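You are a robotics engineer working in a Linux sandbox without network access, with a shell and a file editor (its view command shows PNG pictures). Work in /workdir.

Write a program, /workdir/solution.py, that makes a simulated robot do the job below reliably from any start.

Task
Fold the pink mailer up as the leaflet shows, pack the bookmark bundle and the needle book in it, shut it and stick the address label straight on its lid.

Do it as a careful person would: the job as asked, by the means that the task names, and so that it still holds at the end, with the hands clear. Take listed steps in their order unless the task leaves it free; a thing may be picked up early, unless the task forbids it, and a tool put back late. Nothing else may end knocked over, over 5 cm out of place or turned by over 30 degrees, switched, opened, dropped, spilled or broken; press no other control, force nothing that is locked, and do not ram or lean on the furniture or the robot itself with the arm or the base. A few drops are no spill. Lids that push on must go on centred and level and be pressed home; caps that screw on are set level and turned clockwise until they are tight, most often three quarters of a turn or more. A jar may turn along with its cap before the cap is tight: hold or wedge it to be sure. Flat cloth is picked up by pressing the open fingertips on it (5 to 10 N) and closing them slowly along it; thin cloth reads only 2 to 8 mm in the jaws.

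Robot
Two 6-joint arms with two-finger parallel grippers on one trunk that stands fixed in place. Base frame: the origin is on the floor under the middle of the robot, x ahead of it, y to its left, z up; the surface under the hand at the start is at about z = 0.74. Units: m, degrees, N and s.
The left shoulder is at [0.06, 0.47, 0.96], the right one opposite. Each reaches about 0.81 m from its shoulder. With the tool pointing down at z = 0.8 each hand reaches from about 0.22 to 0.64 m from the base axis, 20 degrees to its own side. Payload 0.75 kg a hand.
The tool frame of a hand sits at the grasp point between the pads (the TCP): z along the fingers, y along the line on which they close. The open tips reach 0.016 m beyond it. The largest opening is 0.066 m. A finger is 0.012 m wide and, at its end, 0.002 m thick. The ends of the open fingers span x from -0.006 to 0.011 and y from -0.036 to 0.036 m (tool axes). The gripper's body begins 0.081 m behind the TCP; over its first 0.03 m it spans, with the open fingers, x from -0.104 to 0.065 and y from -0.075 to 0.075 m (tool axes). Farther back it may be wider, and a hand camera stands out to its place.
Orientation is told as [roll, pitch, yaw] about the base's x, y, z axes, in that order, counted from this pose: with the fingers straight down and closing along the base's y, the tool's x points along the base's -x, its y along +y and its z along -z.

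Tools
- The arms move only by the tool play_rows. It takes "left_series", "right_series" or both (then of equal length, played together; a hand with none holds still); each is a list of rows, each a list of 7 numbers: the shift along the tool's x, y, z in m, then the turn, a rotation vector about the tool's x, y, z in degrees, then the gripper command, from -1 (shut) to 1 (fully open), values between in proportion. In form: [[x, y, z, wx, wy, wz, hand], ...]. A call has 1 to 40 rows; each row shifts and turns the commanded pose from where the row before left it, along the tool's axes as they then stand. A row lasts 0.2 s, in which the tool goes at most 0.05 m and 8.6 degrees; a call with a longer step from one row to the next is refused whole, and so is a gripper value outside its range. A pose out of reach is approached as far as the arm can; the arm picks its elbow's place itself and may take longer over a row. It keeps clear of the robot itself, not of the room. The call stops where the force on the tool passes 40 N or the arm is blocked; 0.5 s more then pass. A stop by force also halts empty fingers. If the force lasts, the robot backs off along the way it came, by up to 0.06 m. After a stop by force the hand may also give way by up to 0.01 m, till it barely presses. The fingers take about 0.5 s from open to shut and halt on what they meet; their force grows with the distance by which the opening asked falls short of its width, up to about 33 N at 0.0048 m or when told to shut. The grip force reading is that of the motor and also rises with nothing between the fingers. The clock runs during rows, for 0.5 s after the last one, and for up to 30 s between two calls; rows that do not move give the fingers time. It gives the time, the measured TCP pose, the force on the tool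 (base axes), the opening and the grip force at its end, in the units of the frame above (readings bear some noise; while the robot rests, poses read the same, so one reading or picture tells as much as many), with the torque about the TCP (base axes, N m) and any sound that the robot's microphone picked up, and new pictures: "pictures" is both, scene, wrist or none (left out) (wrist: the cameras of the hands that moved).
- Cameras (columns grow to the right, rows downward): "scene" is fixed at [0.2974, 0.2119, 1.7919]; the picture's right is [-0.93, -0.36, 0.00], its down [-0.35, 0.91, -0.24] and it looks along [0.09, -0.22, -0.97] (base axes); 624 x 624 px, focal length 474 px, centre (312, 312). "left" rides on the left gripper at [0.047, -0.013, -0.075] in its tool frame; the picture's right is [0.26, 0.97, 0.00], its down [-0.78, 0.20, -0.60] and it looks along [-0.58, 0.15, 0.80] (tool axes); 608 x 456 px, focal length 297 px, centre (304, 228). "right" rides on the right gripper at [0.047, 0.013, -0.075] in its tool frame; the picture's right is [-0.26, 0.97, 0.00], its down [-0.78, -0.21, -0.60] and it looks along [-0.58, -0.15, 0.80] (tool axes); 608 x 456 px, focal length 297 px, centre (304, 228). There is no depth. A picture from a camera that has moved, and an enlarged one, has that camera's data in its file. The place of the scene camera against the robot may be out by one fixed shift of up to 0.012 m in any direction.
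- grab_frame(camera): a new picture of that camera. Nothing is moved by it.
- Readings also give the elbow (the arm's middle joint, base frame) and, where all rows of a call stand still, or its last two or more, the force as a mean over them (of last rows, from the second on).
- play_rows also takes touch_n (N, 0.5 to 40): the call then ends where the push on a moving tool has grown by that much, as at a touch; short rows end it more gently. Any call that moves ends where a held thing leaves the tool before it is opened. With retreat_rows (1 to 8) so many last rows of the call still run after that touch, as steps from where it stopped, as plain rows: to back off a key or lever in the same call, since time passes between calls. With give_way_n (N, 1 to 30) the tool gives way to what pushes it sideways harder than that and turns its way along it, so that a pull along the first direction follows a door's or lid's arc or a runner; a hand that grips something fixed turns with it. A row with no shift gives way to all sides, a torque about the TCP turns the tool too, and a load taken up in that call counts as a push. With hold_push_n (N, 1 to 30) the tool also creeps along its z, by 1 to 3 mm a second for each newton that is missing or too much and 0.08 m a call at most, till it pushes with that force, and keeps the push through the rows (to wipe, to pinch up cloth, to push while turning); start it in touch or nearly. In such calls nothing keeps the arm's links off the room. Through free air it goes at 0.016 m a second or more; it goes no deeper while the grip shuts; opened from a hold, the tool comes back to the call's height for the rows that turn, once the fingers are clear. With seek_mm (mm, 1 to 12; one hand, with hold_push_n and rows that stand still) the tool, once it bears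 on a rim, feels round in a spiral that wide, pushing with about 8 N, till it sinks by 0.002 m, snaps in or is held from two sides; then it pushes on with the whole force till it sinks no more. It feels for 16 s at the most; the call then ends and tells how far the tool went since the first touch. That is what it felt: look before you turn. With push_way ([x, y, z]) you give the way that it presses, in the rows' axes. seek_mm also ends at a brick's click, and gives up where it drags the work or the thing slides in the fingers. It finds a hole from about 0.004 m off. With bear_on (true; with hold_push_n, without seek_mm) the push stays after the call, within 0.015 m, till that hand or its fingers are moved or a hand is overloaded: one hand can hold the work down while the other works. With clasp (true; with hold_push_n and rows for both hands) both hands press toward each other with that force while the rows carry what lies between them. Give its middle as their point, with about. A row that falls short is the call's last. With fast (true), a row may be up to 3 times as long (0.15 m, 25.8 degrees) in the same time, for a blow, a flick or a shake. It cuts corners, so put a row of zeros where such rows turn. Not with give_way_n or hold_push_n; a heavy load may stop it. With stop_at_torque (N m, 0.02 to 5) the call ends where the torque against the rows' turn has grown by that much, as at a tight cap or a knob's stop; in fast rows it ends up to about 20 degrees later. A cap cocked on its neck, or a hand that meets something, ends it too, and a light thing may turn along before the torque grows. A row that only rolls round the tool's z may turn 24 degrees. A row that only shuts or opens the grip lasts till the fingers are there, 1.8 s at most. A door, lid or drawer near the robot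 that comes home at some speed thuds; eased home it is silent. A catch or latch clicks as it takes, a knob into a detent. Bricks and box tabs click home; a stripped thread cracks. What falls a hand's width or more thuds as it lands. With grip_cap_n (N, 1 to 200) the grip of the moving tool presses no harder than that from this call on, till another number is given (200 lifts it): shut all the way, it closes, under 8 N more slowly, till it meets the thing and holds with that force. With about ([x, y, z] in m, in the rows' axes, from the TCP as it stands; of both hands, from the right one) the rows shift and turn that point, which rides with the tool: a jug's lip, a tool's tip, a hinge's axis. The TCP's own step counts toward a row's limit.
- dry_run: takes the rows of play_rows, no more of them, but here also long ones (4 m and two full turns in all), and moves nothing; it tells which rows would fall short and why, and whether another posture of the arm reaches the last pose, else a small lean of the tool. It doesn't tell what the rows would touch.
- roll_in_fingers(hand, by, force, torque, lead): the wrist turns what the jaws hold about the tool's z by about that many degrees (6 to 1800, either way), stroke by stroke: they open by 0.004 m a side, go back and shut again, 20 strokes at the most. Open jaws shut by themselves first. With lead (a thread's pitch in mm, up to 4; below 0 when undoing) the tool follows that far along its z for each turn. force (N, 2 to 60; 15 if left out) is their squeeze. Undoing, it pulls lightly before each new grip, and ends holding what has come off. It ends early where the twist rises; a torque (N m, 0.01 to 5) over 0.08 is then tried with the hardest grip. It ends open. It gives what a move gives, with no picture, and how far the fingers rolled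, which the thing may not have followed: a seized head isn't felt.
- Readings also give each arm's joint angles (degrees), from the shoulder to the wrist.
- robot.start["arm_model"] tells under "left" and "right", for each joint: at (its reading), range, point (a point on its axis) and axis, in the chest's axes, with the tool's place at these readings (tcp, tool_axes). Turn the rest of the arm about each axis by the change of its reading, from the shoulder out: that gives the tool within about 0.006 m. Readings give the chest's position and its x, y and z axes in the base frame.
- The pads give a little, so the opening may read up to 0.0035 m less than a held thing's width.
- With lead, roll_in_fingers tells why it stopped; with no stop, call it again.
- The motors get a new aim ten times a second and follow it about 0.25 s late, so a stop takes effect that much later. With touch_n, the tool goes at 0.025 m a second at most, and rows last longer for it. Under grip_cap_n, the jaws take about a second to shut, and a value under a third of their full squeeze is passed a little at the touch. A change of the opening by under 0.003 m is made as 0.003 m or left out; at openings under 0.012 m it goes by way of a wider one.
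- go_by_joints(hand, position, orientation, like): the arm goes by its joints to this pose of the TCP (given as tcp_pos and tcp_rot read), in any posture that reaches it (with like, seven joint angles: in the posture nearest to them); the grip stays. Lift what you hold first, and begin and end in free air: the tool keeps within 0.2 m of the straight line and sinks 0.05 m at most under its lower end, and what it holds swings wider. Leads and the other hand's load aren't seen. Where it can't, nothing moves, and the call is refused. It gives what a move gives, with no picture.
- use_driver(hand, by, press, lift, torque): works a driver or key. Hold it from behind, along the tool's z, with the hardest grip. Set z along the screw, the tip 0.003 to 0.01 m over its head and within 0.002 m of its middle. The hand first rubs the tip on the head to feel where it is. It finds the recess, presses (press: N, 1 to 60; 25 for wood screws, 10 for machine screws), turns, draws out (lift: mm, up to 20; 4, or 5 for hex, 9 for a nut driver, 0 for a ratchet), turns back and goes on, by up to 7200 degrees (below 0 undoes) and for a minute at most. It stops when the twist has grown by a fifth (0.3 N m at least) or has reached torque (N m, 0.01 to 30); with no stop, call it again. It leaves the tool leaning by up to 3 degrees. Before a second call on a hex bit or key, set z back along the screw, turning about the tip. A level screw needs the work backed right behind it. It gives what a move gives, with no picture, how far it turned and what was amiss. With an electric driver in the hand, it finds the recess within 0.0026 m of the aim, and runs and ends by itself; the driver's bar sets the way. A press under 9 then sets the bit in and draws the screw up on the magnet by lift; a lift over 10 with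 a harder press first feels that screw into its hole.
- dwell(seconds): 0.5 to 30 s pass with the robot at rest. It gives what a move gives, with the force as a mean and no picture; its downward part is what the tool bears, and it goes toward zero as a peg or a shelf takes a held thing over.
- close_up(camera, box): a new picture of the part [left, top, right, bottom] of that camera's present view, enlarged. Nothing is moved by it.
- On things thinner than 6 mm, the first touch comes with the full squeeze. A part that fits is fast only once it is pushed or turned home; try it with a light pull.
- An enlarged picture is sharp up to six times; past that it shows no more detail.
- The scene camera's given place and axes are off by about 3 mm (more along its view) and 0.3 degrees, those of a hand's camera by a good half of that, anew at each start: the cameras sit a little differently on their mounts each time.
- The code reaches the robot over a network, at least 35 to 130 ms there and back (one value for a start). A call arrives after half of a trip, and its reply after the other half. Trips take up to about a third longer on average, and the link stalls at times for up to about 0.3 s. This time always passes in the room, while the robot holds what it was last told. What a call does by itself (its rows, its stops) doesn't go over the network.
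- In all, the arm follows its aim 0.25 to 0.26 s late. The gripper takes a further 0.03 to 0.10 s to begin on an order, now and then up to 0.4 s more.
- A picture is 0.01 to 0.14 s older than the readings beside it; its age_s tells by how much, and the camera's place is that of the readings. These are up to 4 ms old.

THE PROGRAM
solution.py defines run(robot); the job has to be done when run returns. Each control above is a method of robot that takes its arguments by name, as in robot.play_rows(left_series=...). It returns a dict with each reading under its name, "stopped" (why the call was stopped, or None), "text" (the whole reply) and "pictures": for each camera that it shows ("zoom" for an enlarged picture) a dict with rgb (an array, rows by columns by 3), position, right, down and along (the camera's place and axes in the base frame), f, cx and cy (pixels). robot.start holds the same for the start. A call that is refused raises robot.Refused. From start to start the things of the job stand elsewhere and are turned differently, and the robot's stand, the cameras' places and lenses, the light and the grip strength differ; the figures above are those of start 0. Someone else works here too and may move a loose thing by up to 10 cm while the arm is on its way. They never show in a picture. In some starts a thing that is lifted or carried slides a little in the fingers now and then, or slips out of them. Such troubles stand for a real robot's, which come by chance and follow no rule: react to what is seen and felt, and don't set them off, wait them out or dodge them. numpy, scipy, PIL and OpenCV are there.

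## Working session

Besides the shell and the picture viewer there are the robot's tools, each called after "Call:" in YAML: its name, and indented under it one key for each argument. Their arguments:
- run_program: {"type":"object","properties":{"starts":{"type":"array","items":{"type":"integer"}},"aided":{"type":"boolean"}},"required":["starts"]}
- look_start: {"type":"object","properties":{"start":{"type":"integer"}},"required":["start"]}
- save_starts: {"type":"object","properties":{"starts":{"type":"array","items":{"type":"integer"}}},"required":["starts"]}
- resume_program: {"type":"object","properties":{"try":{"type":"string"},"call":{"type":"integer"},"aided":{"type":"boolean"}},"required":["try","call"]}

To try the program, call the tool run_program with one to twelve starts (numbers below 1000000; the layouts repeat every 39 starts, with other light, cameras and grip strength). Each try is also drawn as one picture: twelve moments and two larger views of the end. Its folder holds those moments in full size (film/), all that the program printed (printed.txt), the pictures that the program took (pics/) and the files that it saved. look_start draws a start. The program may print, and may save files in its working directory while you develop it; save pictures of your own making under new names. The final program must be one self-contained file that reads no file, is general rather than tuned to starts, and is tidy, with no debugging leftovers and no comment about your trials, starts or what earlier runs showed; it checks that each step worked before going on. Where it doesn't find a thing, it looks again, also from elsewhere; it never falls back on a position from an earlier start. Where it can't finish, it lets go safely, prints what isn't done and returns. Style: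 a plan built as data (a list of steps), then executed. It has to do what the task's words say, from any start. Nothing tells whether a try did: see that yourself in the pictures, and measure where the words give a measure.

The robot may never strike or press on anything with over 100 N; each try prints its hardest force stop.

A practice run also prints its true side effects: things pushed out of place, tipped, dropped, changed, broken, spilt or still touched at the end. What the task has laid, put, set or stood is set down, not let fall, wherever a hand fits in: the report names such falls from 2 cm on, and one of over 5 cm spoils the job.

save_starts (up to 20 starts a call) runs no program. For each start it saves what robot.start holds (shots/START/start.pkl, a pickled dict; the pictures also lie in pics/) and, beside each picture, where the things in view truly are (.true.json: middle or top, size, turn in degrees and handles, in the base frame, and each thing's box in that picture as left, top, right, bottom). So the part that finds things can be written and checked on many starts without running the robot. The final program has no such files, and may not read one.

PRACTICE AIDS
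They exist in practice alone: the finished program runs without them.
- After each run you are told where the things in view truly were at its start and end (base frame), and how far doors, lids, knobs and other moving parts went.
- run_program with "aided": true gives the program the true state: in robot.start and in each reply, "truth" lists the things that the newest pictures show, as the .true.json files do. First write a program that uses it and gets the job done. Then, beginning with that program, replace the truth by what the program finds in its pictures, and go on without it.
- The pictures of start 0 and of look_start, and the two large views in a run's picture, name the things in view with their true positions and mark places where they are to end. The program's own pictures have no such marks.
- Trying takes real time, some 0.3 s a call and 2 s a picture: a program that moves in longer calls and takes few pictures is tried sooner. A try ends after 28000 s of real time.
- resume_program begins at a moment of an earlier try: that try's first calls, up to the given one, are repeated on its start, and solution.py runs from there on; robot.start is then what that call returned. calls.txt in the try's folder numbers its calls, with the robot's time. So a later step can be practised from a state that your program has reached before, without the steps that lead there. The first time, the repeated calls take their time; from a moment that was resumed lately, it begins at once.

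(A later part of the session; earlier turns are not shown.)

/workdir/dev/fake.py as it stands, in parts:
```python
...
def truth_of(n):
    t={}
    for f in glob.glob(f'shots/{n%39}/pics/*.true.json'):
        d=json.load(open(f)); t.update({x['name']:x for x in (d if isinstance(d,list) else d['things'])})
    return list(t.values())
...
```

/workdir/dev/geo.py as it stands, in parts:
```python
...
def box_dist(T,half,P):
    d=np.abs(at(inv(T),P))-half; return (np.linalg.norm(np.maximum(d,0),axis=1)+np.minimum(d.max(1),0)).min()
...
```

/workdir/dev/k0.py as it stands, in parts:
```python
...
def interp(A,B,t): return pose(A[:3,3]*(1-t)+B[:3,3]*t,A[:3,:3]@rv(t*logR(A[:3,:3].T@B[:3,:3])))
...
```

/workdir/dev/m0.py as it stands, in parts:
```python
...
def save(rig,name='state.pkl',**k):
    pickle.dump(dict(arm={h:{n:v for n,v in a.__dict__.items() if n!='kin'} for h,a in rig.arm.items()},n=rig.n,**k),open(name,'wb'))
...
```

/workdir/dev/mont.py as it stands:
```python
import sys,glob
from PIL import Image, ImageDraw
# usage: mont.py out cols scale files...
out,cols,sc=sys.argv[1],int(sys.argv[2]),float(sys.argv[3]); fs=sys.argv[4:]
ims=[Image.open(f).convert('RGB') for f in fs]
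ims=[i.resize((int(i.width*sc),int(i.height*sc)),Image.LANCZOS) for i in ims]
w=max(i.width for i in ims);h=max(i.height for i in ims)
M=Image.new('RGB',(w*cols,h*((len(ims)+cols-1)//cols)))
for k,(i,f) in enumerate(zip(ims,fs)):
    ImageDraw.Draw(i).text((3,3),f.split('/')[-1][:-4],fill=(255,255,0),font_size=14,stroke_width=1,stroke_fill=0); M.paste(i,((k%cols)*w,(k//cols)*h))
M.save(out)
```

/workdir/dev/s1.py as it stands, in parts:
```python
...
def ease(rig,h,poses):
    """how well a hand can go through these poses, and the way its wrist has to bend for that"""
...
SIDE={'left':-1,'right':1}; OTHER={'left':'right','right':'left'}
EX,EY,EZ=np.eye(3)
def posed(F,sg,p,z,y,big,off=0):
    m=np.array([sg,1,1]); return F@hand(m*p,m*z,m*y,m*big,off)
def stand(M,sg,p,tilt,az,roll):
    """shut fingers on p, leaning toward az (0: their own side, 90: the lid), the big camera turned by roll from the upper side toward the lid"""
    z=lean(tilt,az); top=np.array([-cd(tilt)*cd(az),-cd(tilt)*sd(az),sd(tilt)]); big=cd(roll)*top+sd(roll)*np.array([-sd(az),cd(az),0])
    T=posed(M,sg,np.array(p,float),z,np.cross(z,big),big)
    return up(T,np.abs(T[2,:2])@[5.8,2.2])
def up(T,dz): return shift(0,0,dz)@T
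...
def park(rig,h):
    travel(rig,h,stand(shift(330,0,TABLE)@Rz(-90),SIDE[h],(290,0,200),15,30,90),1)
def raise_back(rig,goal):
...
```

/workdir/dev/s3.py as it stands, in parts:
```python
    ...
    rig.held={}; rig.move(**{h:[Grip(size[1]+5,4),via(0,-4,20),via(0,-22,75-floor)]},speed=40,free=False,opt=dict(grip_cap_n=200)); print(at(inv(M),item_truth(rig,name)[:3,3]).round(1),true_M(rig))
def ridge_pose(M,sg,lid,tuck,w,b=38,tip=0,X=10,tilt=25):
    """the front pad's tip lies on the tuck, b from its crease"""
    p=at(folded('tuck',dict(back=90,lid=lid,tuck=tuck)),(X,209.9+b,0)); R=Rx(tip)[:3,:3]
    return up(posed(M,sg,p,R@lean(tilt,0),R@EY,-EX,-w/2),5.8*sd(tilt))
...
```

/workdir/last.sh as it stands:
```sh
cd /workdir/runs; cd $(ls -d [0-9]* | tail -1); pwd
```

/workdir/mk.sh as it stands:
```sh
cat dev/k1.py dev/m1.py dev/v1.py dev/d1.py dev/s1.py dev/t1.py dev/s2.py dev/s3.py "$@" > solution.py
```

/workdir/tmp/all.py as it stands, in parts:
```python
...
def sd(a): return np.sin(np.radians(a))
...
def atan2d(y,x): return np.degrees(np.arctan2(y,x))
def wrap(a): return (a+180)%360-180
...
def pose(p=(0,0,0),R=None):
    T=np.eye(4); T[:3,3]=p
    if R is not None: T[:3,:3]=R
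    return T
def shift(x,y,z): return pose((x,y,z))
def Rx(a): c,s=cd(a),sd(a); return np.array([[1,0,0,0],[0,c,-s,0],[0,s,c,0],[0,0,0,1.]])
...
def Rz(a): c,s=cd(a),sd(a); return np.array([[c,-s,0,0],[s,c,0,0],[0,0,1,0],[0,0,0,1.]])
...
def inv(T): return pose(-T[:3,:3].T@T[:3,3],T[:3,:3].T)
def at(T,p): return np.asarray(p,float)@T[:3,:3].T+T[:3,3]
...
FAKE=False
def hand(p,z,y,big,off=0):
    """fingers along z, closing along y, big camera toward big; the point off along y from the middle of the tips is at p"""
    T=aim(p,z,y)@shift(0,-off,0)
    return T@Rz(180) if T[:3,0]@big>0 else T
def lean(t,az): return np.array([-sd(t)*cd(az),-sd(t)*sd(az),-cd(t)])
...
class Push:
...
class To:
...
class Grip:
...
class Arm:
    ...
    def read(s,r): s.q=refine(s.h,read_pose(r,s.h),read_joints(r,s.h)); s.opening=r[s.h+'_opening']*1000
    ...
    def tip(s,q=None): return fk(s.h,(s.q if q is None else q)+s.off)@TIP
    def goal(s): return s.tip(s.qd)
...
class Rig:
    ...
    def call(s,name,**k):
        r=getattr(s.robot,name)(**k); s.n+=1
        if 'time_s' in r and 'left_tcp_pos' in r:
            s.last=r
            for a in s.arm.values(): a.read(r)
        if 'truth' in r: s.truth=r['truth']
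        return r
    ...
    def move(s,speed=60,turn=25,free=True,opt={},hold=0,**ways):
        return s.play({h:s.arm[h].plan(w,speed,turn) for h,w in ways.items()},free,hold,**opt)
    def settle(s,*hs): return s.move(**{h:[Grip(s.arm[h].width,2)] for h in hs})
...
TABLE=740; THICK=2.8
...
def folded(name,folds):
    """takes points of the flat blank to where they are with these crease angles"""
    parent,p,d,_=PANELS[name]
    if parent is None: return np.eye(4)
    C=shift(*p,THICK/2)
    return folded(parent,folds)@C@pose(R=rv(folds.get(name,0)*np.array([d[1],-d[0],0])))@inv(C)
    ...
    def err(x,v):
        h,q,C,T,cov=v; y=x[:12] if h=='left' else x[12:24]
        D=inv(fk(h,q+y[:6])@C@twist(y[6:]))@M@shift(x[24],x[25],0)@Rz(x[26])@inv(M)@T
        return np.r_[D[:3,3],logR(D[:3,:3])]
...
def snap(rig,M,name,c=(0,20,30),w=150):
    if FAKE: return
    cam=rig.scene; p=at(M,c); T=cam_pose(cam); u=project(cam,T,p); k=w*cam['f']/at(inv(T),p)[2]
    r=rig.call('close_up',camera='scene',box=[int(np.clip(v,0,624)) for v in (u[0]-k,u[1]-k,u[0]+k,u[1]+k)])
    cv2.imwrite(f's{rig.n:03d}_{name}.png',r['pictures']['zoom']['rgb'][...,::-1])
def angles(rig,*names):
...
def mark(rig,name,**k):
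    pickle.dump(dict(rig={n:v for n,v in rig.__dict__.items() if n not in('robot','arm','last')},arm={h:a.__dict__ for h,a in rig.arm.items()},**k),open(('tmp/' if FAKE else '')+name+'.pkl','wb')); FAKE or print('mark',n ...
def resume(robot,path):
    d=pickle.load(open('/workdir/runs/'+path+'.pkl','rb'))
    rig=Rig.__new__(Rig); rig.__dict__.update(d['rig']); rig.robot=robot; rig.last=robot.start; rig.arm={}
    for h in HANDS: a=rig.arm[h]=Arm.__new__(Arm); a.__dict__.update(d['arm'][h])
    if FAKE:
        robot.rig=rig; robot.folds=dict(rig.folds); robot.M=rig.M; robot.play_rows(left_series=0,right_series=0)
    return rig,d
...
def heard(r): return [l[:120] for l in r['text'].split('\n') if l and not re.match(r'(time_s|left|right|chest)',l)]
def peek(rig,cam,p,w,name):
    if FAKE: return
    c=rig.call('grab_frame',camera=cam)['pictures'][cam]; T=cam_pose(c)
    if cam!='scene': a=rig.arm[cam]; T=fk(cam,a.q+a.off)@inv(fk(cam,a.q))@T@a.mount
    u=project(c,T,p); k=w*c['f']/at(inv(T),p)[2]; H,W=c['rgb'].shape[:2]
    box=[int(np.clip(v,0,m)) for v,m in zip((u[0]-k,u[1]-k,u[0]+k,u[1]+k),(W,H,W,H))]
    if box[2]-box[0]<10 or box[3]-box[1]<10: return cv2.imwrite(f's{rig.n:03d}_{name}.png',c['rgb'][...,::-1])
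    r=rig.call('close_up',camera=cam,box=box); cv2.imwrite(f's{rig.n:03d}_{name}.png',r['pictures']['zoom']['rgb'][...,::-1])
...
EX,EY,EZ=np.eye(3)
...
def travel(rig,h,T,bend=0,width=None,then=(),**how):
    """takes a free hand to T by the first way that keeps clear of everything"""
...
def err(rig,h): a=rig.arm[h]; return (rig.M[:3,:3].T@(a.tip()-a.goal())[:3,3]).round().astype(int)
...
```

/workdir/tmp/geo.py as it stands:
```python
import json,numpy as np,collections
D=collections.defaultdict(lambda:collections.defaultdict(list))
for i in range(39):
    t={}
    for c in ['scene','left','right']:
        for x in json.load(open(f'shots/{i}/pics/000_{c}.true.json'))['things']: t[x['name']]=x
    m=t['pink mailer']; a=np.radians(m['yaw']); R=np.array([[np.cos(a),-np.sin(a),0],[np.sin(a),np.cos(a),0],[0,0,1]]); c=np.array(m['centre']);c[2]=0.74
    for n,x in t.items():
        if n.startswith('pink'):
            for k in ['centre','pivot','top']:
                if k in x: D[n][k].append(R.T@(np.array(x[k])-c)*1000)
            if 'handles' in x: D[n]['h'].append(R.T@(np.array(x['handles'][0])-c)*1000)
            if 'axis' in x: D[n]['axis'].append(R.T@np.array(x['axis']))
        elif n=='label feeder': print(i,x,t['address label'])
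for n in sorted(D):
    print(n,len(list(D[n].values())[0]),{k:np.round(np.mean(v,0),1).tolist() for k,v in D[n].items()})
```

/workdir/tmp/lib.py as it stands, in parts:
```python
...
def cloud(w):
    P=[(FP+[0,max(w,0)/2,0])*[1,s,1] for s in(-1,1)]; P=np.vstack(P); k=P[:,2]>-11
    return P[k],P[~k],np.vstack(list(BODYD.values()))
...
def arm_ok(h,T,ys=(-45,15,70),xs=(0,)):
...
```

```bash
cd /workdir; ls runs/060_start24/pics | grep png | tr '\n' ' '; python3 - <<'E'
from PIL import Image
import glob
fs=sorted(glob.glob('/workdir/runs/060_start24/pics/*_scene.png'))
fs=[f for f in fs if int(f.split('/')[-1][:3])>=495][:12]
print([f[-13:-10] for f in fs])
W=Image.new('RGB',(4*360,3*360))
for i,f in enumerate(fs): W.paste(Image.open(f).crop((190,180,390,380)).resize((360,360),Image.LANCZOS),(i%4*360,i//4*360))
W.save('/workdir/tmp/a.png')
E
```

```text
508_right.png 509_scene.png 518_scene.png 520_scene.png 521_scene.png 522_scene.png 523_left.png 524_right.png 525_scene.png 534_scene.png 536_scene.png 537_scene.png 538_scene.png 539_left.png 540_right.png 541_left.png 542_zoom.png 546_scene.png 548_scene.png 550_scene.png 552_scene.png 553_left.png 555_scene.png 557_scene.png 561_scene.png 563_scene.png 565_scene.png 567_scene.png 569_scene.png 571_scene.png 573_scene.png 575_scene.png 577_scene.png 581_scene.png 582_left.png 583_right.png ['509', '518', '520', '521', '522', '525', '534', '536', '537', '538', '546', '548']
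```

View /workdir/tmp/a.png

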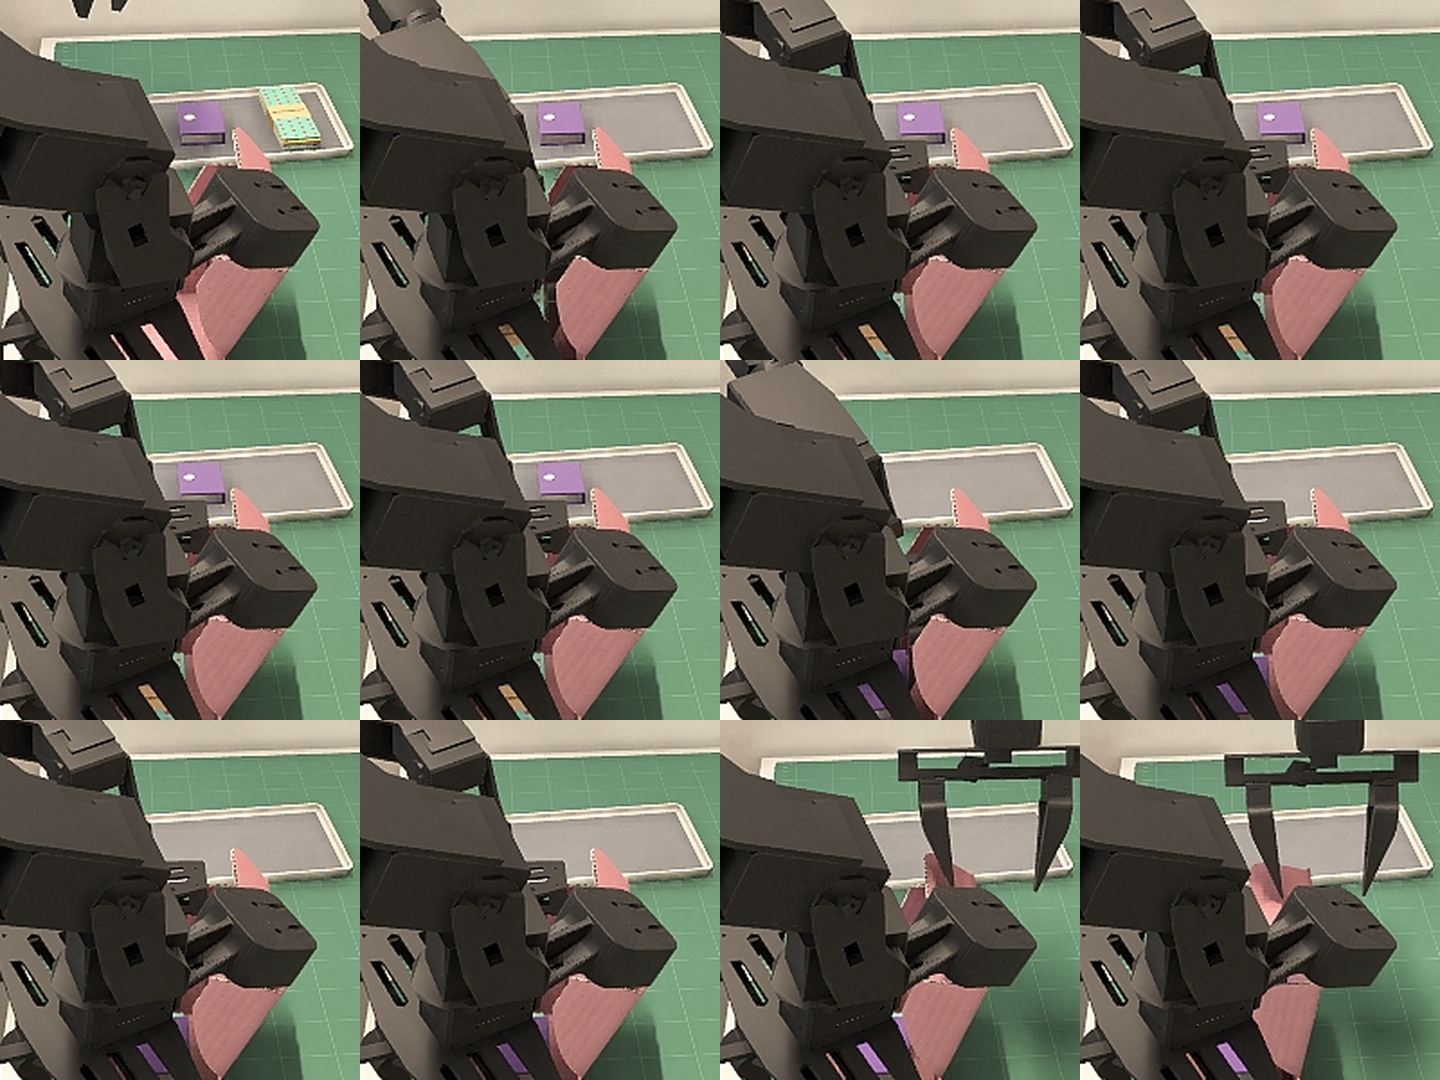

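```bash
cd /workdir
python3 - <<'E'
s=open('dev/s3.py').read()
a=s.index('def ridge_pose')
s=s[:a]+'''def on_lid(lid,tuck,name,d,X=8): return at(folded(name,dict(back=90,lid=lid,tuck=tuck)),(X,209.9+d,0))
def tip_pose(M,sg,p,slope,off,tilt=25):
    R=Rx(slope)[:3,:3]; return posed(M,sg,p+5.8*sd(tilt)*R[:,2],R@lean(tilt,0),R@EY,-EX,off)
def straddle(M,sg,lid,tuck,slope=None,w=None):
    """one fingertip lies on the tuck flap, the other on the lid"""
    K=on_lid(lid,tuck,'tuck',39); d=on_lid(lid,tuck,'lid',-33)-K
    if slope is None: slope,w=atan2d(d[2],d[1]),np.linalg.norm(d)
    return To(tip_pose(M,sg,K,slope,-w/2),(0,0,-5-lid/30),w)
def shut(rig,h):
    sg=SIDE[h]; a=rig.arm[h]; M=rig.M; l0,t0=rig.folds['lid'],rig.folds['tuck']; P=lambda *k:straddle(M,sg,*k); rig.tag='shut'
    A=lambda:angles(rig,'lid','tuck'); T=P(l0,t0,0,58).T
    _,bend=ease(rig,h,[T,P(25,90).T,P(60,114).T]); travel(rig,h,M@shift(0,15,25)@inv(M)@T,bend,58,[T]); rig.settle(h)
    for k in((l0+3,t0+12,0,58),(-15,t0+22,0,58),(0,90,-6,58),(12,90,-12,58),(24,91),(33,96),(42,103),(49,110),(54,114),(59,114),(64,114)):
        rig.folds.update(lid=k[0],tuck=k[1]); rig.move(**{h:[P(*k)]},speed=30,turn=20,free=False); k[0]>10 and print(k,A(),err(rig,h),round(a.opening,1),round(a.width,1))
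    Q=lambda l,w,slope:tip_pose(M,sg,on_lid(l,0,'lid',-33),slope,w/2)
    mark(rig,'tucked')
    for l,w,tip,F in((65,60,32,11),(76,60,16,16),(85,60,8,20),(91,60,3,24)):
        rig.folds.update(lid=l,tuck=180-l); r=rig.move(**{h:[To(Q(l,w,tip),-F*(M@Rx((l-90)*.5))[:3,2],w)]},speed=25,free=False,hold=1); print(l,A(),err(rig,h),heard(r))
    r=rig.move(**{h:[Push(0,0,0),up(a.goal(),50)]},free=False); print(angles(rig),heard(r))
'''
open('dev/s3.py','w').write(s)
s=open('dev/s1.py').read()
s=s.replace("stand(shift(330,0,TABLE)@Rz(-90),SIDE[h],(290,0,200),15,30,90),1)","stand(shift(300,0,TABLE)@Rz(-90),SIDE[h],(400,0,170),5,30,90),1)")
open('dev/s1.py','w').write(s)
E
cat > dev/e30.py <<'E'
def run(robot):
    rig,_=resume(robot,'060_start24/packed'); rig.held={}; park(rig,'right')
    shut(rig,'left'); park(rig,'left'); mark(rig,'shut'); snap(rig,rig.M,'shut')
E
sh mk.sh dev/e30.py; python3 dev/fake.py 24
```

```text
rows 138
```

Call:
resume_program:
  try: "060_start24"
  call: 485
  aided: true

```text
start 24: the program ran to its end; ended at 832 s after 38 calls; force stops 1, the hardest at 40 N; side effects: none; picture: runs/061_start24/film.png
truly, at the start (base frame, m): pink mailer middle [0.38, 0.101, 0.741], turned -79.0 degrees; bookmark bundle middle [0.538, 0.422, 0.753], turned -84.0 degrees; pink mailer inside top [0.384, 0.102, 0.743], turned -79.0 degrees; needle book middle [0.433, 0.414, 0.753], turned -90.0 degrees; address label middle [0.429, -0.276, 0.815], turned -107.0 degrees; pink mailer right front ear middle [0.322, -0.022, 0.741], turned to -0.0 degrees (shut 90.0, open 0.0); pink mailer right outer wall middle [0.402, -0.017, 0.741], turned to -0.0 degrees (shut 90.0, open 0.0); pink mailer front wall middle [0.301, 0.086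, 0.741], turned to 0.0 degrees (shut 90.0, open 0.0); pink mailer right wall top middle [0.409, -0.05, 0.741], turned to -0.0 degrees (shut 90.0, open 0.0); pink mailer right inner wall middle [0.414, -0.081, 0.741], turned to -0.0 degrees (shut 90.0, open 0.0); white order tray middle [0.483, 0.418, 0.746], turned -86.0 degrees; pink mailer left lid wing middle [0.519, 0.23, 0.741], turned to 0.0 degrees (shut 90.0, open 0.0); pink mailer left back ear middle [0.437, 0.224, 0.741], turned to 0.0 degrees (shut 90.0, open 0.0); pink mailer left inner wall middle [0.345, 0.283, 0.741], turned to -0.0 degrees (shut 90.0, open 0.0); pink mailer right back ear middle [0.479, 0.008, 0.741], turned to 0.0 degrees (shut 90.0, open 0.0); pink mailer left wall top middle [0.351, 0.252, 0.741], turned to -0.0 degrees (shut 90.0, open 0.0)
truly, at the end (base frame, m): pink mailer middle [0.379, 0.012, 0.741], turned -92.0 degrees; needle book middle [0.383, 0.013, 0.767], turned 88.0 degrees; address label middle [0.429, -0.276, 0.815], turned -107.0 degrees; white order tray middle [0.482, 0.418, 0.746], turned -86.0 degrees; label feeder middle [0.475, -0.29, 0.777], turned -107.0 degrees; pink mailer left front ear middle [0.353, 0.101, 0.77], turned to 89.5 degrees (shut 90.0, open 0.0); pink mailer left outer wall middle [0.382, 0.103, 0.771], turned to 89.5 degrees (shut 90.0, open 0.0); pink mailer left inner wall middle [0.382, 0.096, 0.772], turned to 86.6 degrees (shut 90.0, open 0.0); pink mailer right wall top middle [0.376, -0.076, 0.8], turned to 91.4 degrees (shut 90.0, open 0.0); yellow t-shirt middle [0.6, -0.529, 0.78], its own corners (two of the hem, then the upper outer ends) [[0.587, -0.56, 0.751], [0.597, -0.502, 0.747], [0.571, -0.444, 0.746], [0.654,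 -0.58, 0.746]], the middle of its top edge [0.604, -0.487, 0.791], 17% lying open; pink mailer right lid wing middle [0.386, -0.063, 0.835], turned to 102.1 degrees (shut 90.0, open 0.0); pink mailer right outer wall middle [0.376, -0.079, 0.771], turned to 89.5 degrees (shut 90.0, open 0.0); pink mailer tuck flap middle [0.357, 0.013, 0.886], turned to 66.5 degrees (shut 90.0, open 0.0); pink mailer lid middle [0.407, 0.011, 0.845], turned to 27.7 degrees (shut 90.0, open 0.0); pink mailer front wall middle [0.327, 0.014, 0.771], turned to 89.5 degrees (shut 90.0, open 0.0); pink mailer back wall middle [0.43, 0.01, 0.771], turned to 90.4 degrees (shut 90.0, open 0.0)
truly, parts that move: pink mailer right front ear turns from 90 (shut) to 0 (open) degrees: -0 at the start, -0 to -0 on the way, -0 at the end; pink mailer right outer wall turns from 90 (shut) to 0 (open) degrees: -0 at the start, -0 to 89.5 on the way, 89.5 at the end; pink mailer front wall turns from 90 (shut) to 0 (open) degrees: 0 at the start, 0 to 89.5 on the way, 89.5 at the end; pink mailer right wall top turns from 90 (shut) to 0 (open) degrees: -0 at the start, -0 to 91.5 on the way, 91.4 at the end; pink mailer right inner wall turns from 90 (shut) to 0 (open) degrees: -0 at the start, -0 to -0 on the way, -0 at the end; pink mailer left lid wing turns from 90 (shut) to 0 (open) degrees: 0 at the start, 0 to 102.4 on the way, 102.1 at the end; pink mailer left back ear turns from 90 (shut) to 0 (open) degrees: 0 at the start, 0 to 0 on the way, 0 at the end; pink mailer left inner wall turns from 90 (shut) to 0 (open) degrees: -0 at the start, -0 to 86.6 on the way, 86.6 at the end
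(12, 90, -12, 58) lid=15 tuck=87 @[368  14 741]-91 [ 0 -1  1] 57.0 58.0
(24, 91) lid=24 tuck=89 @[368  14 741]-91 [0 1 3] 54.2 52.6
(33, 96) lid=30 tuck=99 @[368  14 741]-91 [-1  0  1] 49.7 50.5
(42, 103) lid=38 tuck=109 @[365  14 741]-91 [-1 -1  1] 46.2 47.2
(49, 110) lid=47 tuck=114 @[365  14 741]-91 [-1 -3  0] 43.7 43.9
(54, 114) lid=53 tuck=111 @[373  14 741]-91 [ 0 -1  2] 40.9 41.9
(59, 114) lid=56 tuck=111 @[375  12 741]-90 [0 0 4] 40.6 41.9
(64, 114) lid=61 tuck=109 @[377  11 741]-90 [2 0 4] 40.6 41.9
mark tucked 507
65 lid=62 tuck=84 @[377  12 741]-90 [ 0 -1  1] []
76 lid=62 tuck=74 @[378  11 746]-91 [ 1 14 19] []
85 lid=59 tuck=74 @[378  11 748]-91 [ 1 23 34] []
STOP 514 stopped in row 2 (left hand): the force on the tool passed its limit at 40 N (th
91 lid=48 tuck=89 @[378  11 749]-91 [0 0 0] ['stops so far: 1, the hardest at 40 N', 'stopped in row 2 (left hand): the force on the tool passed its limit at 40 N (the readings are from after the stop); the']
STOP 516 stopped in row 7 (left hand): the held thing left the tool; the commanded pose i
front=90 back=90 lid=28 tuck=66 RO=90 RT=91 RW=102 LO=90 LT=93 LI=87 LW=102 @[379  12 741]-92 ['stops so far: 1, the hardest at 40 N']
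mark shut 522
```

```bash
cd /workdir; python3 - <<'E'
s=open('dev/s3.py').read()
s=s.replace("K=on_lid(lid,tuck,'tuck',39); d=on_lid(lid,tuck,'lid',-33)-K","K=on_lid(lid,tuck,'tuck',38); d=on_lid(lid,tuck,'lid',-34)-K")
s=s.replace("(0,0,-5-lid/30),w)","(0,0,-np.interp(lid,[0,50,70],[5,8,12])),w)").replace("X=8): return","X=2): return")
s=s.replace("(24,91),(33,96),(42,103),(49,110),(54,114),(59,114),(64,114))","(25,91),(35,95),(45,102),(52,109),(57,113),(63,113),(69,112))")
s=s.replace("((65,60,32,11),(76,60,16,16),(85,60,8,20),(91,60,3,24))","((74,50,30,14),(80,56,18,17),(86,58,8,20),(91,58,3,24))").replace("on_lid(l,0,'lid',-33),slope","on_lid(l,0,'lid',-31),slope")
s=s.replace("print(l,A(),err(rig,h),heard(r))\n","print(l,A(),err(rig,h),heard(r))\n        if err(rig,h)[2]>10: break\n")
open('dev/s3.py','w').write(s)
E
sh mk.sh dev/e30.py; python3 dev/fake.py 24
```

```text
rows 138
```

Call:
resume_program:
  try: "060_start24"
  call: 485
  aided: true

```text
start 24: the program ran to its end; ended at 830 s after 37 calls; force stops 0; side effects: none; picture: runs/062_start24/film.png
truly, at the start (base frame, m): pink mailer middle [0.38, 0.101, 0.741], turned -79.0 degrees; bookmark bundle middle [0.538, 0.422, 0.753], turned -84.0 degrees; pink mailer inside top [0.384, 0.102, 0.743], turned -79.0 degrees; needle book middle [0.433, 0.414, 0.753], turned -90.0 degrees; address label middle [0.429, -0.276, 0.815], turned -107.0 degrees; pink mailer right front ear middle [0.322, -0.022, 0.741], turned to -0.0 degrees (shut 90.0, open 0.0); pink mailer right outer wall middle [0.402, -0.017, 0.741], turned to -0.0 degrees (shut 90.0, open 0.0); pink mailer front wall middle [0.301, 0.086, 0.741], turned to 0.0 degrees (shut 90.0, open 0.0);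 pink mailer right wall top middle [0.409, -0.05, 0.741], turned to -0.0 degrees (shut 90.0, open 0.0); pink mailer right inner wall middle [0.414, -0.081, 0.741], turned to -0.0 degrees (shut 90.0, open 0.0); white order tray middle [0.483, 0.418, 0.746], turned -86.0 degrees; pink mailer left lid wing middle [0.519, 0.23, 0.741], turned to 0.0 degrees (shut 90.0, open 0.0); pink mailer left back ear middle [0.437, 0.224, 0.741], turned to 0.0 degrees (shut 90.0, open 0.0); pink mailer left inner wall middle [0.345, 0.283, 0.741], turned to -0.0 degrees (shut 90.0, open 0.0); pink mailer right back ear middle [0.479, 0.008, 0.741], turned to 0.0 degrees (shut 90.0, open 0.0); pink mailer left wall top middle [0.351, 0.252, 0.741], turned to -0.0 degrees (shut 90.0, open 0.0)
truly, at the end (base frame, m): address label middle [0.429, -0.276, 0.815], turned -107.0 degrees; label feeder middle [0.475, -0.29, 0.777], turned -107.0 degrees; white order tray middle [0.482, 0.418, 0.746], turned -86.0 degrees; pink mailer left wall top middle [0.366, 0.105, 0.8], turned to 92.7 degrees (shut 90.0, open 0.0); pink mailer left front ear middle [0.337, 0.105, 0.77], turned to 89.4 degrees (shut 90.0, open 0.0); pink mailer left outer wall middle [0.366, 0.109, 0.771], turned to 89.5 degrees (shut 90.0, open 0.0); pink mailer left inner wall middle [0.366, 0.101, 0.772], turned to 86.6 degrees (shut 90.0, open 0.0); pink mailer right wall top middle [0.364, -0.07, 0.8], turned to 91.4 degrees (shut 90.0, open 0.0); yellow t-shirt middle [0.6, -0.529, 0.78], its own corners (two of the hem, then the upper outer ends) [[0.587, -0.56, 0.751], [0.597, -0.502, 0.747], [0.571, -0.444, 0.746], [0.654, -0.58, 0.746]], the middle of its top edge [0.604, -0.487, 0.791], 17% lying open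; pink mailer right front ear middle [0.335, -0.07, 0.77], turned to 89.4 degrees (shut 90.0, open 0.0); pink mailer right outer wall middle [0.364, -0.073, 0.771], turned to 89.5 degrees (shut 90.0, open 0.0); pink mailer right inner wall middle [0.364, -0.066, 0.772], turned to 87.9 degrees (shut 90.0, open 0.0); pink mailer lid middle [0.365, 0.018, 0.798], turned to 91.5 degrees (shut 90.0, open 0.0); pink mailer front wall middle [0.313, 0.018, 0.771], turned to 89.3 degrees (shut 90.0, open 0.0); pink mailer tuck flap middle [0.316, 0.018, 0.77], turned to 88.1 degrees (shut 90.0, open 0.0); pink mailer back wall middle [0.416, 0.017, 0.771], turned to 91.2 degrees (shut 90.0, open 0.0)
truly, parts that move: pink mailer right front ear turns from 90 (shut) to 0 (open) degrees: -0 at the start, -0 to 89.4 on the way, 89.4 at the end; pink mailer right outer wall turns from 90 (shut) to 0 (open) degrees: -0 at the start, -0 to 89.5 on the way, 89.5 at the end; pink mailer front wall turns from 90 (shut) to 0 (open) degrees: 0 at the start, 0 to 89.4 on the way, 89.3 at the end; pink mailer right wall top turns from 90 (shut) to 0 (open) degrees: -0 at the start, -0 to 91.4 on the way, 91.4 at the end; pink mailer right inner wall turns from 90 (shut) to 0 (open) degrees: -0 at the start, -0 to 87.9 on the way, 87.9 at the end; pink mailer left lid wing turns from 90 (shut) to 0 (open) degrees: 0 at the start, 0 to 102.4 on the way, 102.1 at the end; pink mailer left back ear turns from 90 (shut) to 0 (open) degrees: 0 at the start, 0 to 0 on the way, 0 at the end; pink mailer left inner wall turns from 90 (shut) to 0 (open) degrees: -0 at the start, -0 to 86.6 on the way, 86.6 at the end
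(12, 90, -12, 58) lid=13 tuck=89 @[368  14 741]-91 [-1  2  2] 57.0 58.0
(25, 91) lid=22 tuck=90 @[368  14 741]-91 [0 0 3] 54.2 52.5
(35, 95) lid=33 tuck=99 @[367  14 741]-91 [-2 -1  0] 50.0 50.8
(45, 102) lid=43 tuck=106 @[365  15 741]-91 [-2 -3 -1] 47.9 47.6
(52, 109) lid=51 tuck=115 @[365  14 741]-91 [-2 -3 -1] 42.7 44.2
(57, 113) lid=55 tuck=115 @[368  14 741]-91 [-2 -2  0] 42.0 42.2
(63, 113) lid=61 tuck=113 @[372  14 741]-91 [-2 -1  0] 42.3 42.2
(69, 112) lid=67 tuck=111 @[372  13 741]-91 [-2 -1  0] 43.0 42.7
mark tucked 507
74 lid=75 tuck=101 @[369  16 741]-91 [-4 -2 -4] []
80 lid=85 tuck=94 @[364  20 741]-91 [-8 -5 -8] []
86 lid=92 tuck=88 @[363  20 741]-91 [-9 -4 -7] []
91 lid=92 tuck=88 @[364  19 741]-91 [-7 -2 -1] []
front=89 back=91 lid=92 tuck=88 RFE=89 RO=90 RT=91 RI=88 LO=90 LT=93 LI=87 @[365  18 741]-91 []
mark shut 521
```

```bash
cd /workdir
python3 - <<'E'
exec(open('tmp/lib.py').read())
for t in truth_of(24):
    if any(k in t['name'] for k in('label','inside','lid','tray','book')): print({k:v for k,v in t.items() if k!='box'})
E
cat > dev/e31.py <<'E'
def run(robot):
    rig,_=resume(robot,'062_start24/shut'); rig.held={}; h='right'
    L=shift(429,-276,815)@Rz(-107)
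    for i,(p,z,big) in enumerate([((0,0,60),(0,.3,-1),EY),((100,-40,15),(-1,.3,-.45),EZ),((60,-60,20),(-.6,.6,-.5),EZ)]):
        T=L@hand(p,z,np.cross(z,big),-np.array(big) if i==0 else big)
        try: travel(rig,h,T,0,66)
        except OutOfReach as e: print(e); continue
        rig.settle(h); peek(rig,h,at(L,(0,-10,0)),75,'lab%d'%i)
    snap(rig,L,'lab',(0,0,0),70)
E
sh mk.sh dev/e31.py; python3 dev/fake.py 24
```

```text
{'name': 'bookmark bundle', 'centre': [0.538, 0.422, 0.753], 'size': [0.132, 0.046, 0.016], 'yaw': -84.0, 'tilt': 0, 'foot_top_z': [0.745, 0.761]}
{'name': 'pink mailer inside', 'top': [0.384, 0.102, 0.743], 'size': [0.137, 0.076], 'yaw': -79.0}
{'name': 'needle book', 'centre': [0.433, 0.414, 0.753], 'size': [0.076, 0.052, 0.016], 'yaw': -90.0, 'tilt': 0, 'foot_top_z': [0.745, 0.761]}
{'name': 'address label', 'centre': [0.429, -0.276, 0.815], 'size': [0.09, 0.07, 0.0], 'yaw': -107.0, 'tilt': 0, 'foot_top_z': [0.815, 0.816]}
{'name': 'white order tray', 'centre': [0.483, 0.418, 0.746], 'size': [0.17, 0.23, 0.013], 'yaw': -86.0, 'tilt': 0, 'foot_top_z': [0.74, 0.753]}
{'name': 'pink mailer left lid wing', 'centre': [0.519, 0.23, 0.741], 'handles': [[0.525, 0.252, 0.741]], 'moves': 'turns', 'axis': [0.98, 0.19, 0.0], 'pivot': [0.521, 0.209, 0.741], 'now': 0.0, 'shut_open': [90.0, 0.0]}
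   shut 28 r SING2
rows 85
```

Call:
resume_program:
  try: "062_start24"
  call: 521
  aided: true

```text
start 24: the program ran to its end; ended at 851 s after 13 calls; force stops 0; side effects: none; picture: runs/063_start24/film.png
truly, at the start (base frame, m): pink mailer middle [0.38, 0.101, 0.741], turned -79.0 degrees; bookmark bundle middle [0.538, 0.422, 0.753], turned -84.0 degrees; pink mailer inside top [0.384, 0.102, 0.743], turned -79.0 degrees; needle book middle [0.433, 0.414, 0.753], turned -90.0 degrees; address label middle [0.429, -0.276, 0.815], turned -107.0 degrees; pink mailer right front ear middle [0.322, -0.022, 0.741], turned to -0.0 degrees (shut 90.0, open 0.0); pink mailer right outer wall middle [0.402, -0.017, 0.741], turned to -0.0 degrees (shut 90.0, open 0.0); pink mailer front wall middle [0.301, 0.086, 0.741], turned to 0.0 degrees (shut 90.0, open 0.0); pink mailer right wall top middle [0.409, -0.05, 0.741], turned to -0.0 degrees (shut 90.0, open 0.0); pink mailer right inner wall middle [0.414, -0.081, 0.741], turned to -0.0 degrees (shut 90.0, open 0.0); white order tray middle [0.483, 0.418, 0.746], turned -86.0 degrees; pink mailer left lid wing middle [0.519, 0.23, 0.741], turned to 0.0 degrees (shut 90.0, open 0.0); pink mailer left back ear middle [0.437, 0.224, 0.741], turned to 0.0 degrees (shut 90.0, open 0.0); pink mailer left inner wall middle [0.345, 0.283, 0.741], turned to -0.0 degrees (shut 90.0, open 0.0); pink mailer right back ear middle [0.479, 0.008, 0.741], turned to 0.0 degrees (shut 90.0, open 0.0); pink mailer left wall top middle [0.351, 0.252, 0.741], turned to -0.0 degrees (shut 90.0, open 0.0)
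truly, at the end (base frame, m): pink mailer middle [0.365, 0.018, 0.741], turned -91.0 degrees; bookmark bundle middle [0.37, 0.018, 0.751], turned 89.0 degrees; pink mailer inside top [0.369, 0.018, 0.743], turned -91.0 degrees; needle book middle [0.37, 0.017, 0.767], turned 90.0 degrees; address label middle [0.429, -0.276, 0.815], turned -107.0 degrees; label feeder middle [0.475, -0.29, 0.777], turned -107.0 degrees; pink mailer right wall top middle [0.364, -0.07, 0.8], turned to 91.4 degrees (shut 90.0, open 0.0); pink mailer right outer wall middle [0.364, -0.073, 0.771], turned to 89.5 degrees (shut 90.0, open 0.0); white order tray middle [0.482, 0.418, 0.746], turned -86.0 degrees; pink mailer right lid wing middle [0.366, -0.057, 0.777], turned to 102.1 degrees (shut 90.0, open 0.0); pink mailer left wall top middle [0.366, 0.105, 0.8], turned to 92.7 degrees (shut 90.0, open 0.0); pink mailer left front ear middle [0.337, 0.105, 0.77], turned to 89.4 degrees (shut 90.0, open 0.0); pink mailer left outer wall middle [0.366, 0.109, 0.771], turned to 89.5 degrees (shut 90.0, open 0.0); yellow t-shirt middle [0.6, -0.529, 0.78], its own corners (two of the hem, then the upper outer ends) [[0.587, -0.56, 0.751], [0.597, -0.502, 0.747], [0.571, -0.444, 0.746], [0.654, -0.58, 0.746]], the middle of its top edge [0.604, -0.487, 0.791], 17% lying open; pink mailer left inner wall middle [0.366, 0.101, 0.772], turned to 86.6 degrees (shut 90.0, open 0.0); pink mailer lid middle [0.365, 0.018, 0.798], turned to 91.5 degrees (shut 90.0, open 0.0)
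truly, parts that move: pink mailer right front ear turns from 90 (shut) to 0 (open) degrees: -0 at the start, -0 to -0 on the way, -0 at the end; pink mailer right outer wall turns from 90 (shut) to 0 (open) degrees: -0 at the start, -0 to 89.5 on the way, 89.5 at the end; pink mailer front wall turns from 90 (shut) to 0 (open) degrees: 0 at the start, 0 to 89.4 on the way, 89.3 at the end; pink mailer right wall top turns from 90 (shut) to 0 (open) degrees: -0 at the start, -0 to 91.4 on the way, 91.4 at the end; pink mailer right inner wall turns from 90 (shut) to 0 (open) degrees: -0 at the start, -0 to -0 on the way, -0 at the end; pink mailer left lid wing turns from 90 (shut) to 0 (open) degrees: 0 at the start, 0 to 102.4 on the way, 102.1 at the end; pink mailer left back ear turns from 90 (shut) to 0 (open) degrees: 0 at the start, 0 to 0 on the way, 0 at the end; pink mailer left inner wall turns from 90 (shut) to 0 (open) degrees: -0 at the start, -0 to 86.6 on the way, 86.6 at the end
```

```bash
cd /workdir; d=$(sh last.sh); ls $d; python3 dev/mont.py tmp/a.png 2 1 $d/s*_lab*.png
```

```text
calls.txt
film
film.png
pics
printed.txt
s525_lab0.png
s529_lab1.png
s533_lab2.png
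s534_lab.png
solution.py
```

View /workdir/tmp/a.png

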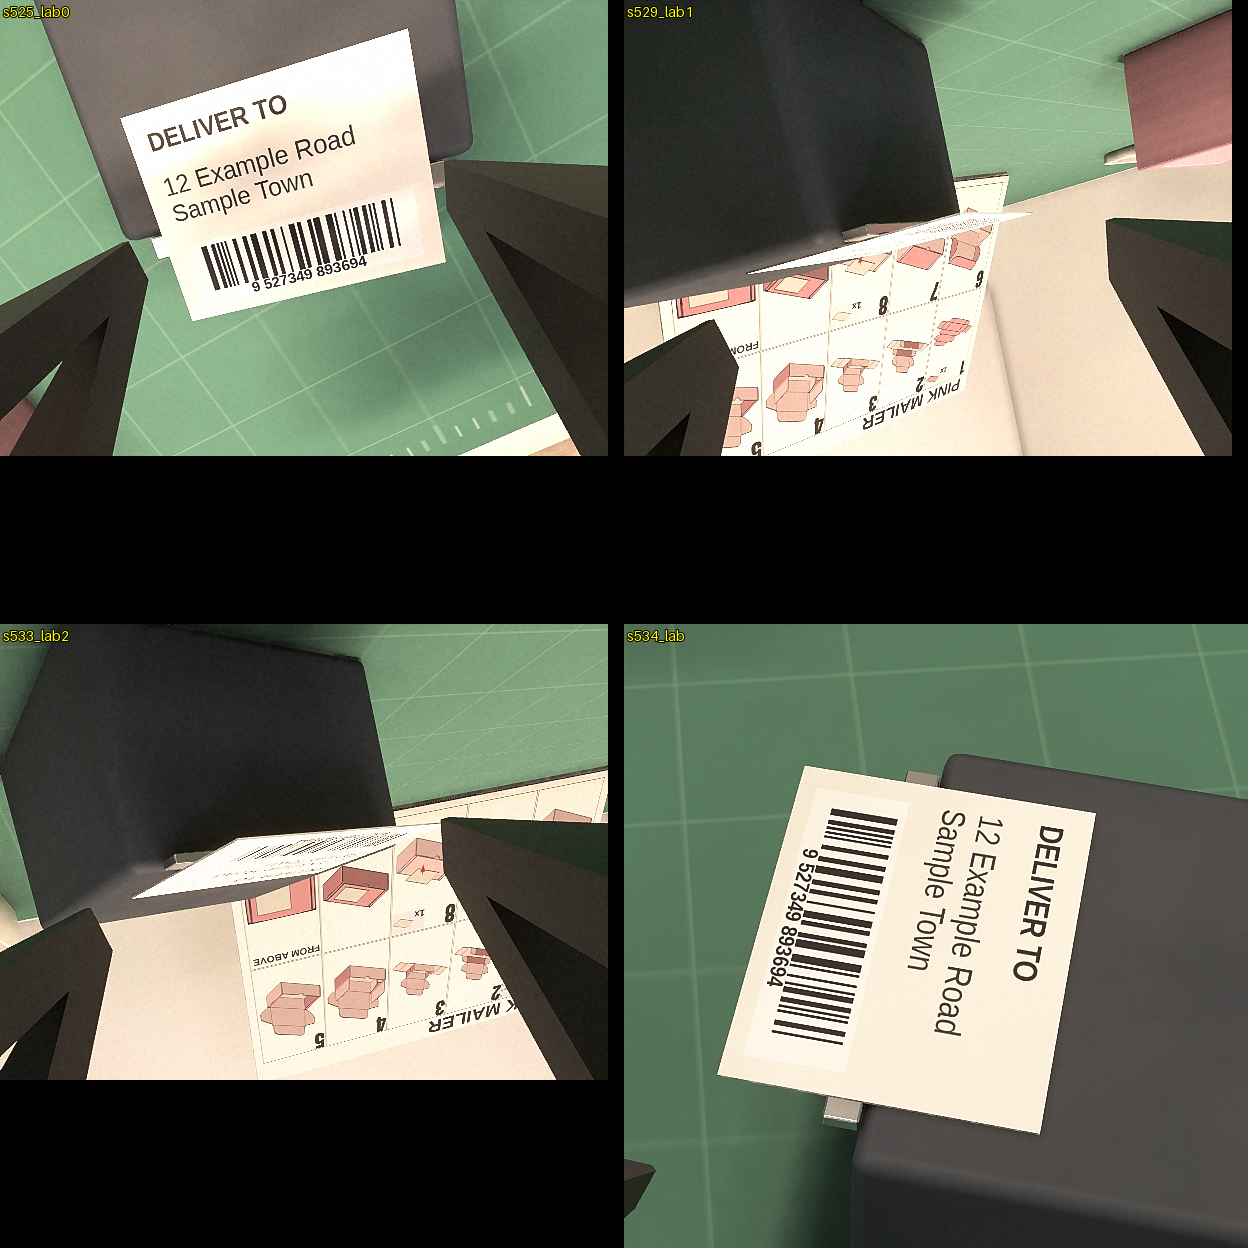

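```bash
cd /workdir; cat > dev/s4.py <<'E'
def label_grip(L,pitch,swing,flip,depth=12,X=0):
    R=(Rx(-pitch)@Rz(swing))[:3,:3]; return L@hand((X,-35+depth,0),R@EY,R@EZ,R@EX*flip)
E
sed -i 's#dev/s3.py#dev/s3.py dev/s4.py#' mk.sh tmp/lib.py
cat > tmp/l1.py <<'E'
exec(open('tmp/lib.py').read())
names={}
for n in range(39):
    tr={t['name']:t for t in truth_of(n)}
    for k in tr: names[k]=names.get(k,0)+1
    if 'address label' not in tr: print(n,'none'); continue
    t=tr['address label']; L=pose(np.array(t['centre'])*1000)@Rz(t['yaw']); o=[]
    for pitch in(25,35,45):
        best=(-99,)
        for sw in(0,15,30,45,60):
            for flip in(1,-1):
                T=label_grip(L,pitch,sw,flip); m,b=arm_ok('right',T,(0,)); body=np.vstack([at(S,cloud(34)[2]) for S in(T,L@shift(0,-30,0)@inv(L)@T)])
                c=min(box_dist(shift(-140,0,825),np.array([300,700,35]),body),body[:,2].min()-TABLE+10,box_dist(L@shift(0,48,-38),np.array([60,59,38]),body)+15)
                best=max(best,(round(min(c,2*m,40)),-sw,flip))
        o.append(best)
    print(n,L[:2,3].round().astype(int),round(t['yaw']),*o,end=' | ' if n%2==0 else '\n')
print({k:v for k,v in names.items() if 'mailer' not in k})
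E
python3 tmp/l1.py
```

```text
0 [ 399 -416] -65 (40, -30, 1) (40, -15, 1) (40, 0, 1) | 1 [ 363 -390] -95 (0, -60, 1) (12, -30, 1) (30, -60, 1)
2 [ 384 -386] -76 (32, -45, 1) (40, -30, 1) (40, -15, 1) | 3 [ 432 -420] -82 (38, -30, 1) (40, 0, 1) (40, -15, 1)
4 [ 412 -400] -98 (22, -60, 1) (40, 0, 1) (40, 0, 1) | 5 [ 393 -399] -56 (40, -15, 1) (40, 0, 1) (40, 0, 1)
6 [ 356 -395] -91 (6, -60, 1) (18, -60, 1) (30, -60, 1) | 7 [ 412 -387] -97 (22, -60, 1) (40, 0, 1) (40, 0, 1)
8 [ 440 -378] -112 (32, 0, -1) (40, 0, 1) (40, 0, 1) | 9 [ 373 -362] -91 (22, -60, 1) (31, -60, 1) (40, -60, -1)
10 [ 365 -323] -80 (22, -60, 1) (38, -45, 1) (40, -45, 1) | 11 [ 370 -407] -89 (22, -60, 1) (31, -60, 1) (40, -60, -1)
12 [ 386 -423] -77 (32, -45, 1) (40, -30, 1) (40, -15, 1) | 13 [ 378 -301] -90 (22, -60, 1) (31, -60, 1) (40, -45, 1)
14 [ 379 -325] -86 (22, -60, 1) (33, -45, 1) (40, -45, 1) | 15 [ 392 -383] -79 (32, -45, 1) (40, -30, 1) (40, -15, 1)
16 [ 418 -375] -106 (22, -60, 1) (40, 0, 1) (40, 0, 1) | 17 [ 378 -294] -82 (22, -60, 1) (40, -45, 1) (40, -45, 1)
18 [ 388 -380] -71 (32, -45, 1) (40, -30, 1) (40, -15, 1) | 19 [ 337 -350] -98 (-14, 0, -1) (-7, -45, 1) (5, -60, 1)
20 [ 368 -289] -74 (32, -45, 1) (40, -45, 1) (40, -30, 1) | 21 [ 310 -371] -88 (-19, -60, 1) (-6, -60, 1) (-8, -60, 1)
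22 [ 336 -269] -75 (22, -60, 1) (31, -60, 1) (35, -60, -1) | 23 [ 319 -408] -83 (-1, -60, 1) (9, -60, 1) (10, -60, 1)
24 [ 429 -276] -107 (26, -60, -1) (40, 0, 1) (40, 0, 1) | 25 [ 307 -376] -118 (-26, -15, -1) (-29, 0, -1) (-24, 0, 1)
26 [ 366 -324] -91 (16, -60, 1) (28, -60, 1) (36, -60, -1) | 27 [ 382 -319] -66 (36, -30, 1) (40, -15, 1) (40, -15, 1)
28 [ 339 -346] -101 (-11, 0, -1) (-7, -45, 1) (3, -60, 1) | 29 [ 331 -293] -100 (-16, 0, -1) (-12, -60, -1) (-3, -60, 1)
30 [ 345 -236] -110 (-7, 0, -1) (-3, 0, -1) (-1, 0, -1) | 31 [ 383 -269] -84 (22, -60, 1) (40, -45, 1) (40, -30, 1)
32 [ 393 -313] -56 (40, -15, 1) (40, 0, 1) (40, -15, 1) | 33 [ 315 -334] -58 (24, -45, 1) (31, -60, 1) (40, -60, -1)
34 [ 359 -224] -106 (-6, 0, -1) (8, 0, -1) (11, 0, -1) | 35 [ 365 -264] -77 (22, -45, 1) (40, -45, 1) (40, -45, 1)
36 [ 313 -281] -83 (-4, -60, 1) (3, -60, 1) (4, -60, 1) | 37 [ 387 -335] -108 (5, 0, -1) (37, 0, -1) (40, 0, -1)
38 [ 400 -295] -89 (22, -60, 1) (40, -45, 1) (40, 0, 1) | {'bookmark bundle': 39, 'needle book': 39, 'address label': 39, 'white order tray': 18, 'label feeder': 4}
```

```bash
cd /workdir; cat >> dev/s4.py <<'E'
def label_truth(rig):
    if FAKE: return {x['name']:x for x in rig.robot.start['truth']}['address label']
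    for cam in('scene','left','right'):
        rig.call('grab_frame',camera=cam); t={x['name']:x for x in rig.truth}
        if 'address label' in t: return t['address label']
def label_state(rig,F):
    t=label_truth(rig)
    return t and (at(inv(F),np.array(t['centre'])*1000).round().astype(int),round(wrap(t['yaw']-atan2d(F[1,0],F[0,0]))),t.get('tilt'),t.get('foot_top_z'))
E
cat > dev/e32.py <<'E'
def run(robot):
    rig,_=resume(robot,'062_start24/shut'); rig.held={}; h='right'; a=rig.arm[h]; rig.things.pop('feeder')
    L=shift(429,-276,815.3)@Rz(-107); pitch=35; T=label_grip(L,pitch,0,1); by=lambda y,z:L@shift(0,y,z)@inv(L)@T
    _,bend=ease(rig,h,[by(-35,0),T]); travel(rig,h,by(-35,60),bend,34,[by(-30,0)]); rig.settle(h); rig.move(right=[T],speed=30); rig.settle(h)
    S=lambda n:(print(n,label_state(rig,L),round(a.opening,1),(L[:3,:3].T@(a.tip()-a.goal())[:3,3]).round(1),heard(rig.last)),snap(rig,L,n,(0,-10,10),70))
    S('open'); rig.held={h:1}; rig.move(right=[Grip(0,5)],free=False); S('shut'); peek(rig,h,at(L,(0,-10,0)),55,'w')
    for y,z in((2,10),(5,20),(8,32),(0,55)):
        rig.move(right=[by(y,z)],speed=20,free=False); S('z%d'%z)
    peek(rig,h,a.tip()[:3,3],70,'w'); mark(rig,'peeled')
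E
sh mk.sh dev/e32.py; python3 dev/fake.py 24
```

```text
rows 74
```

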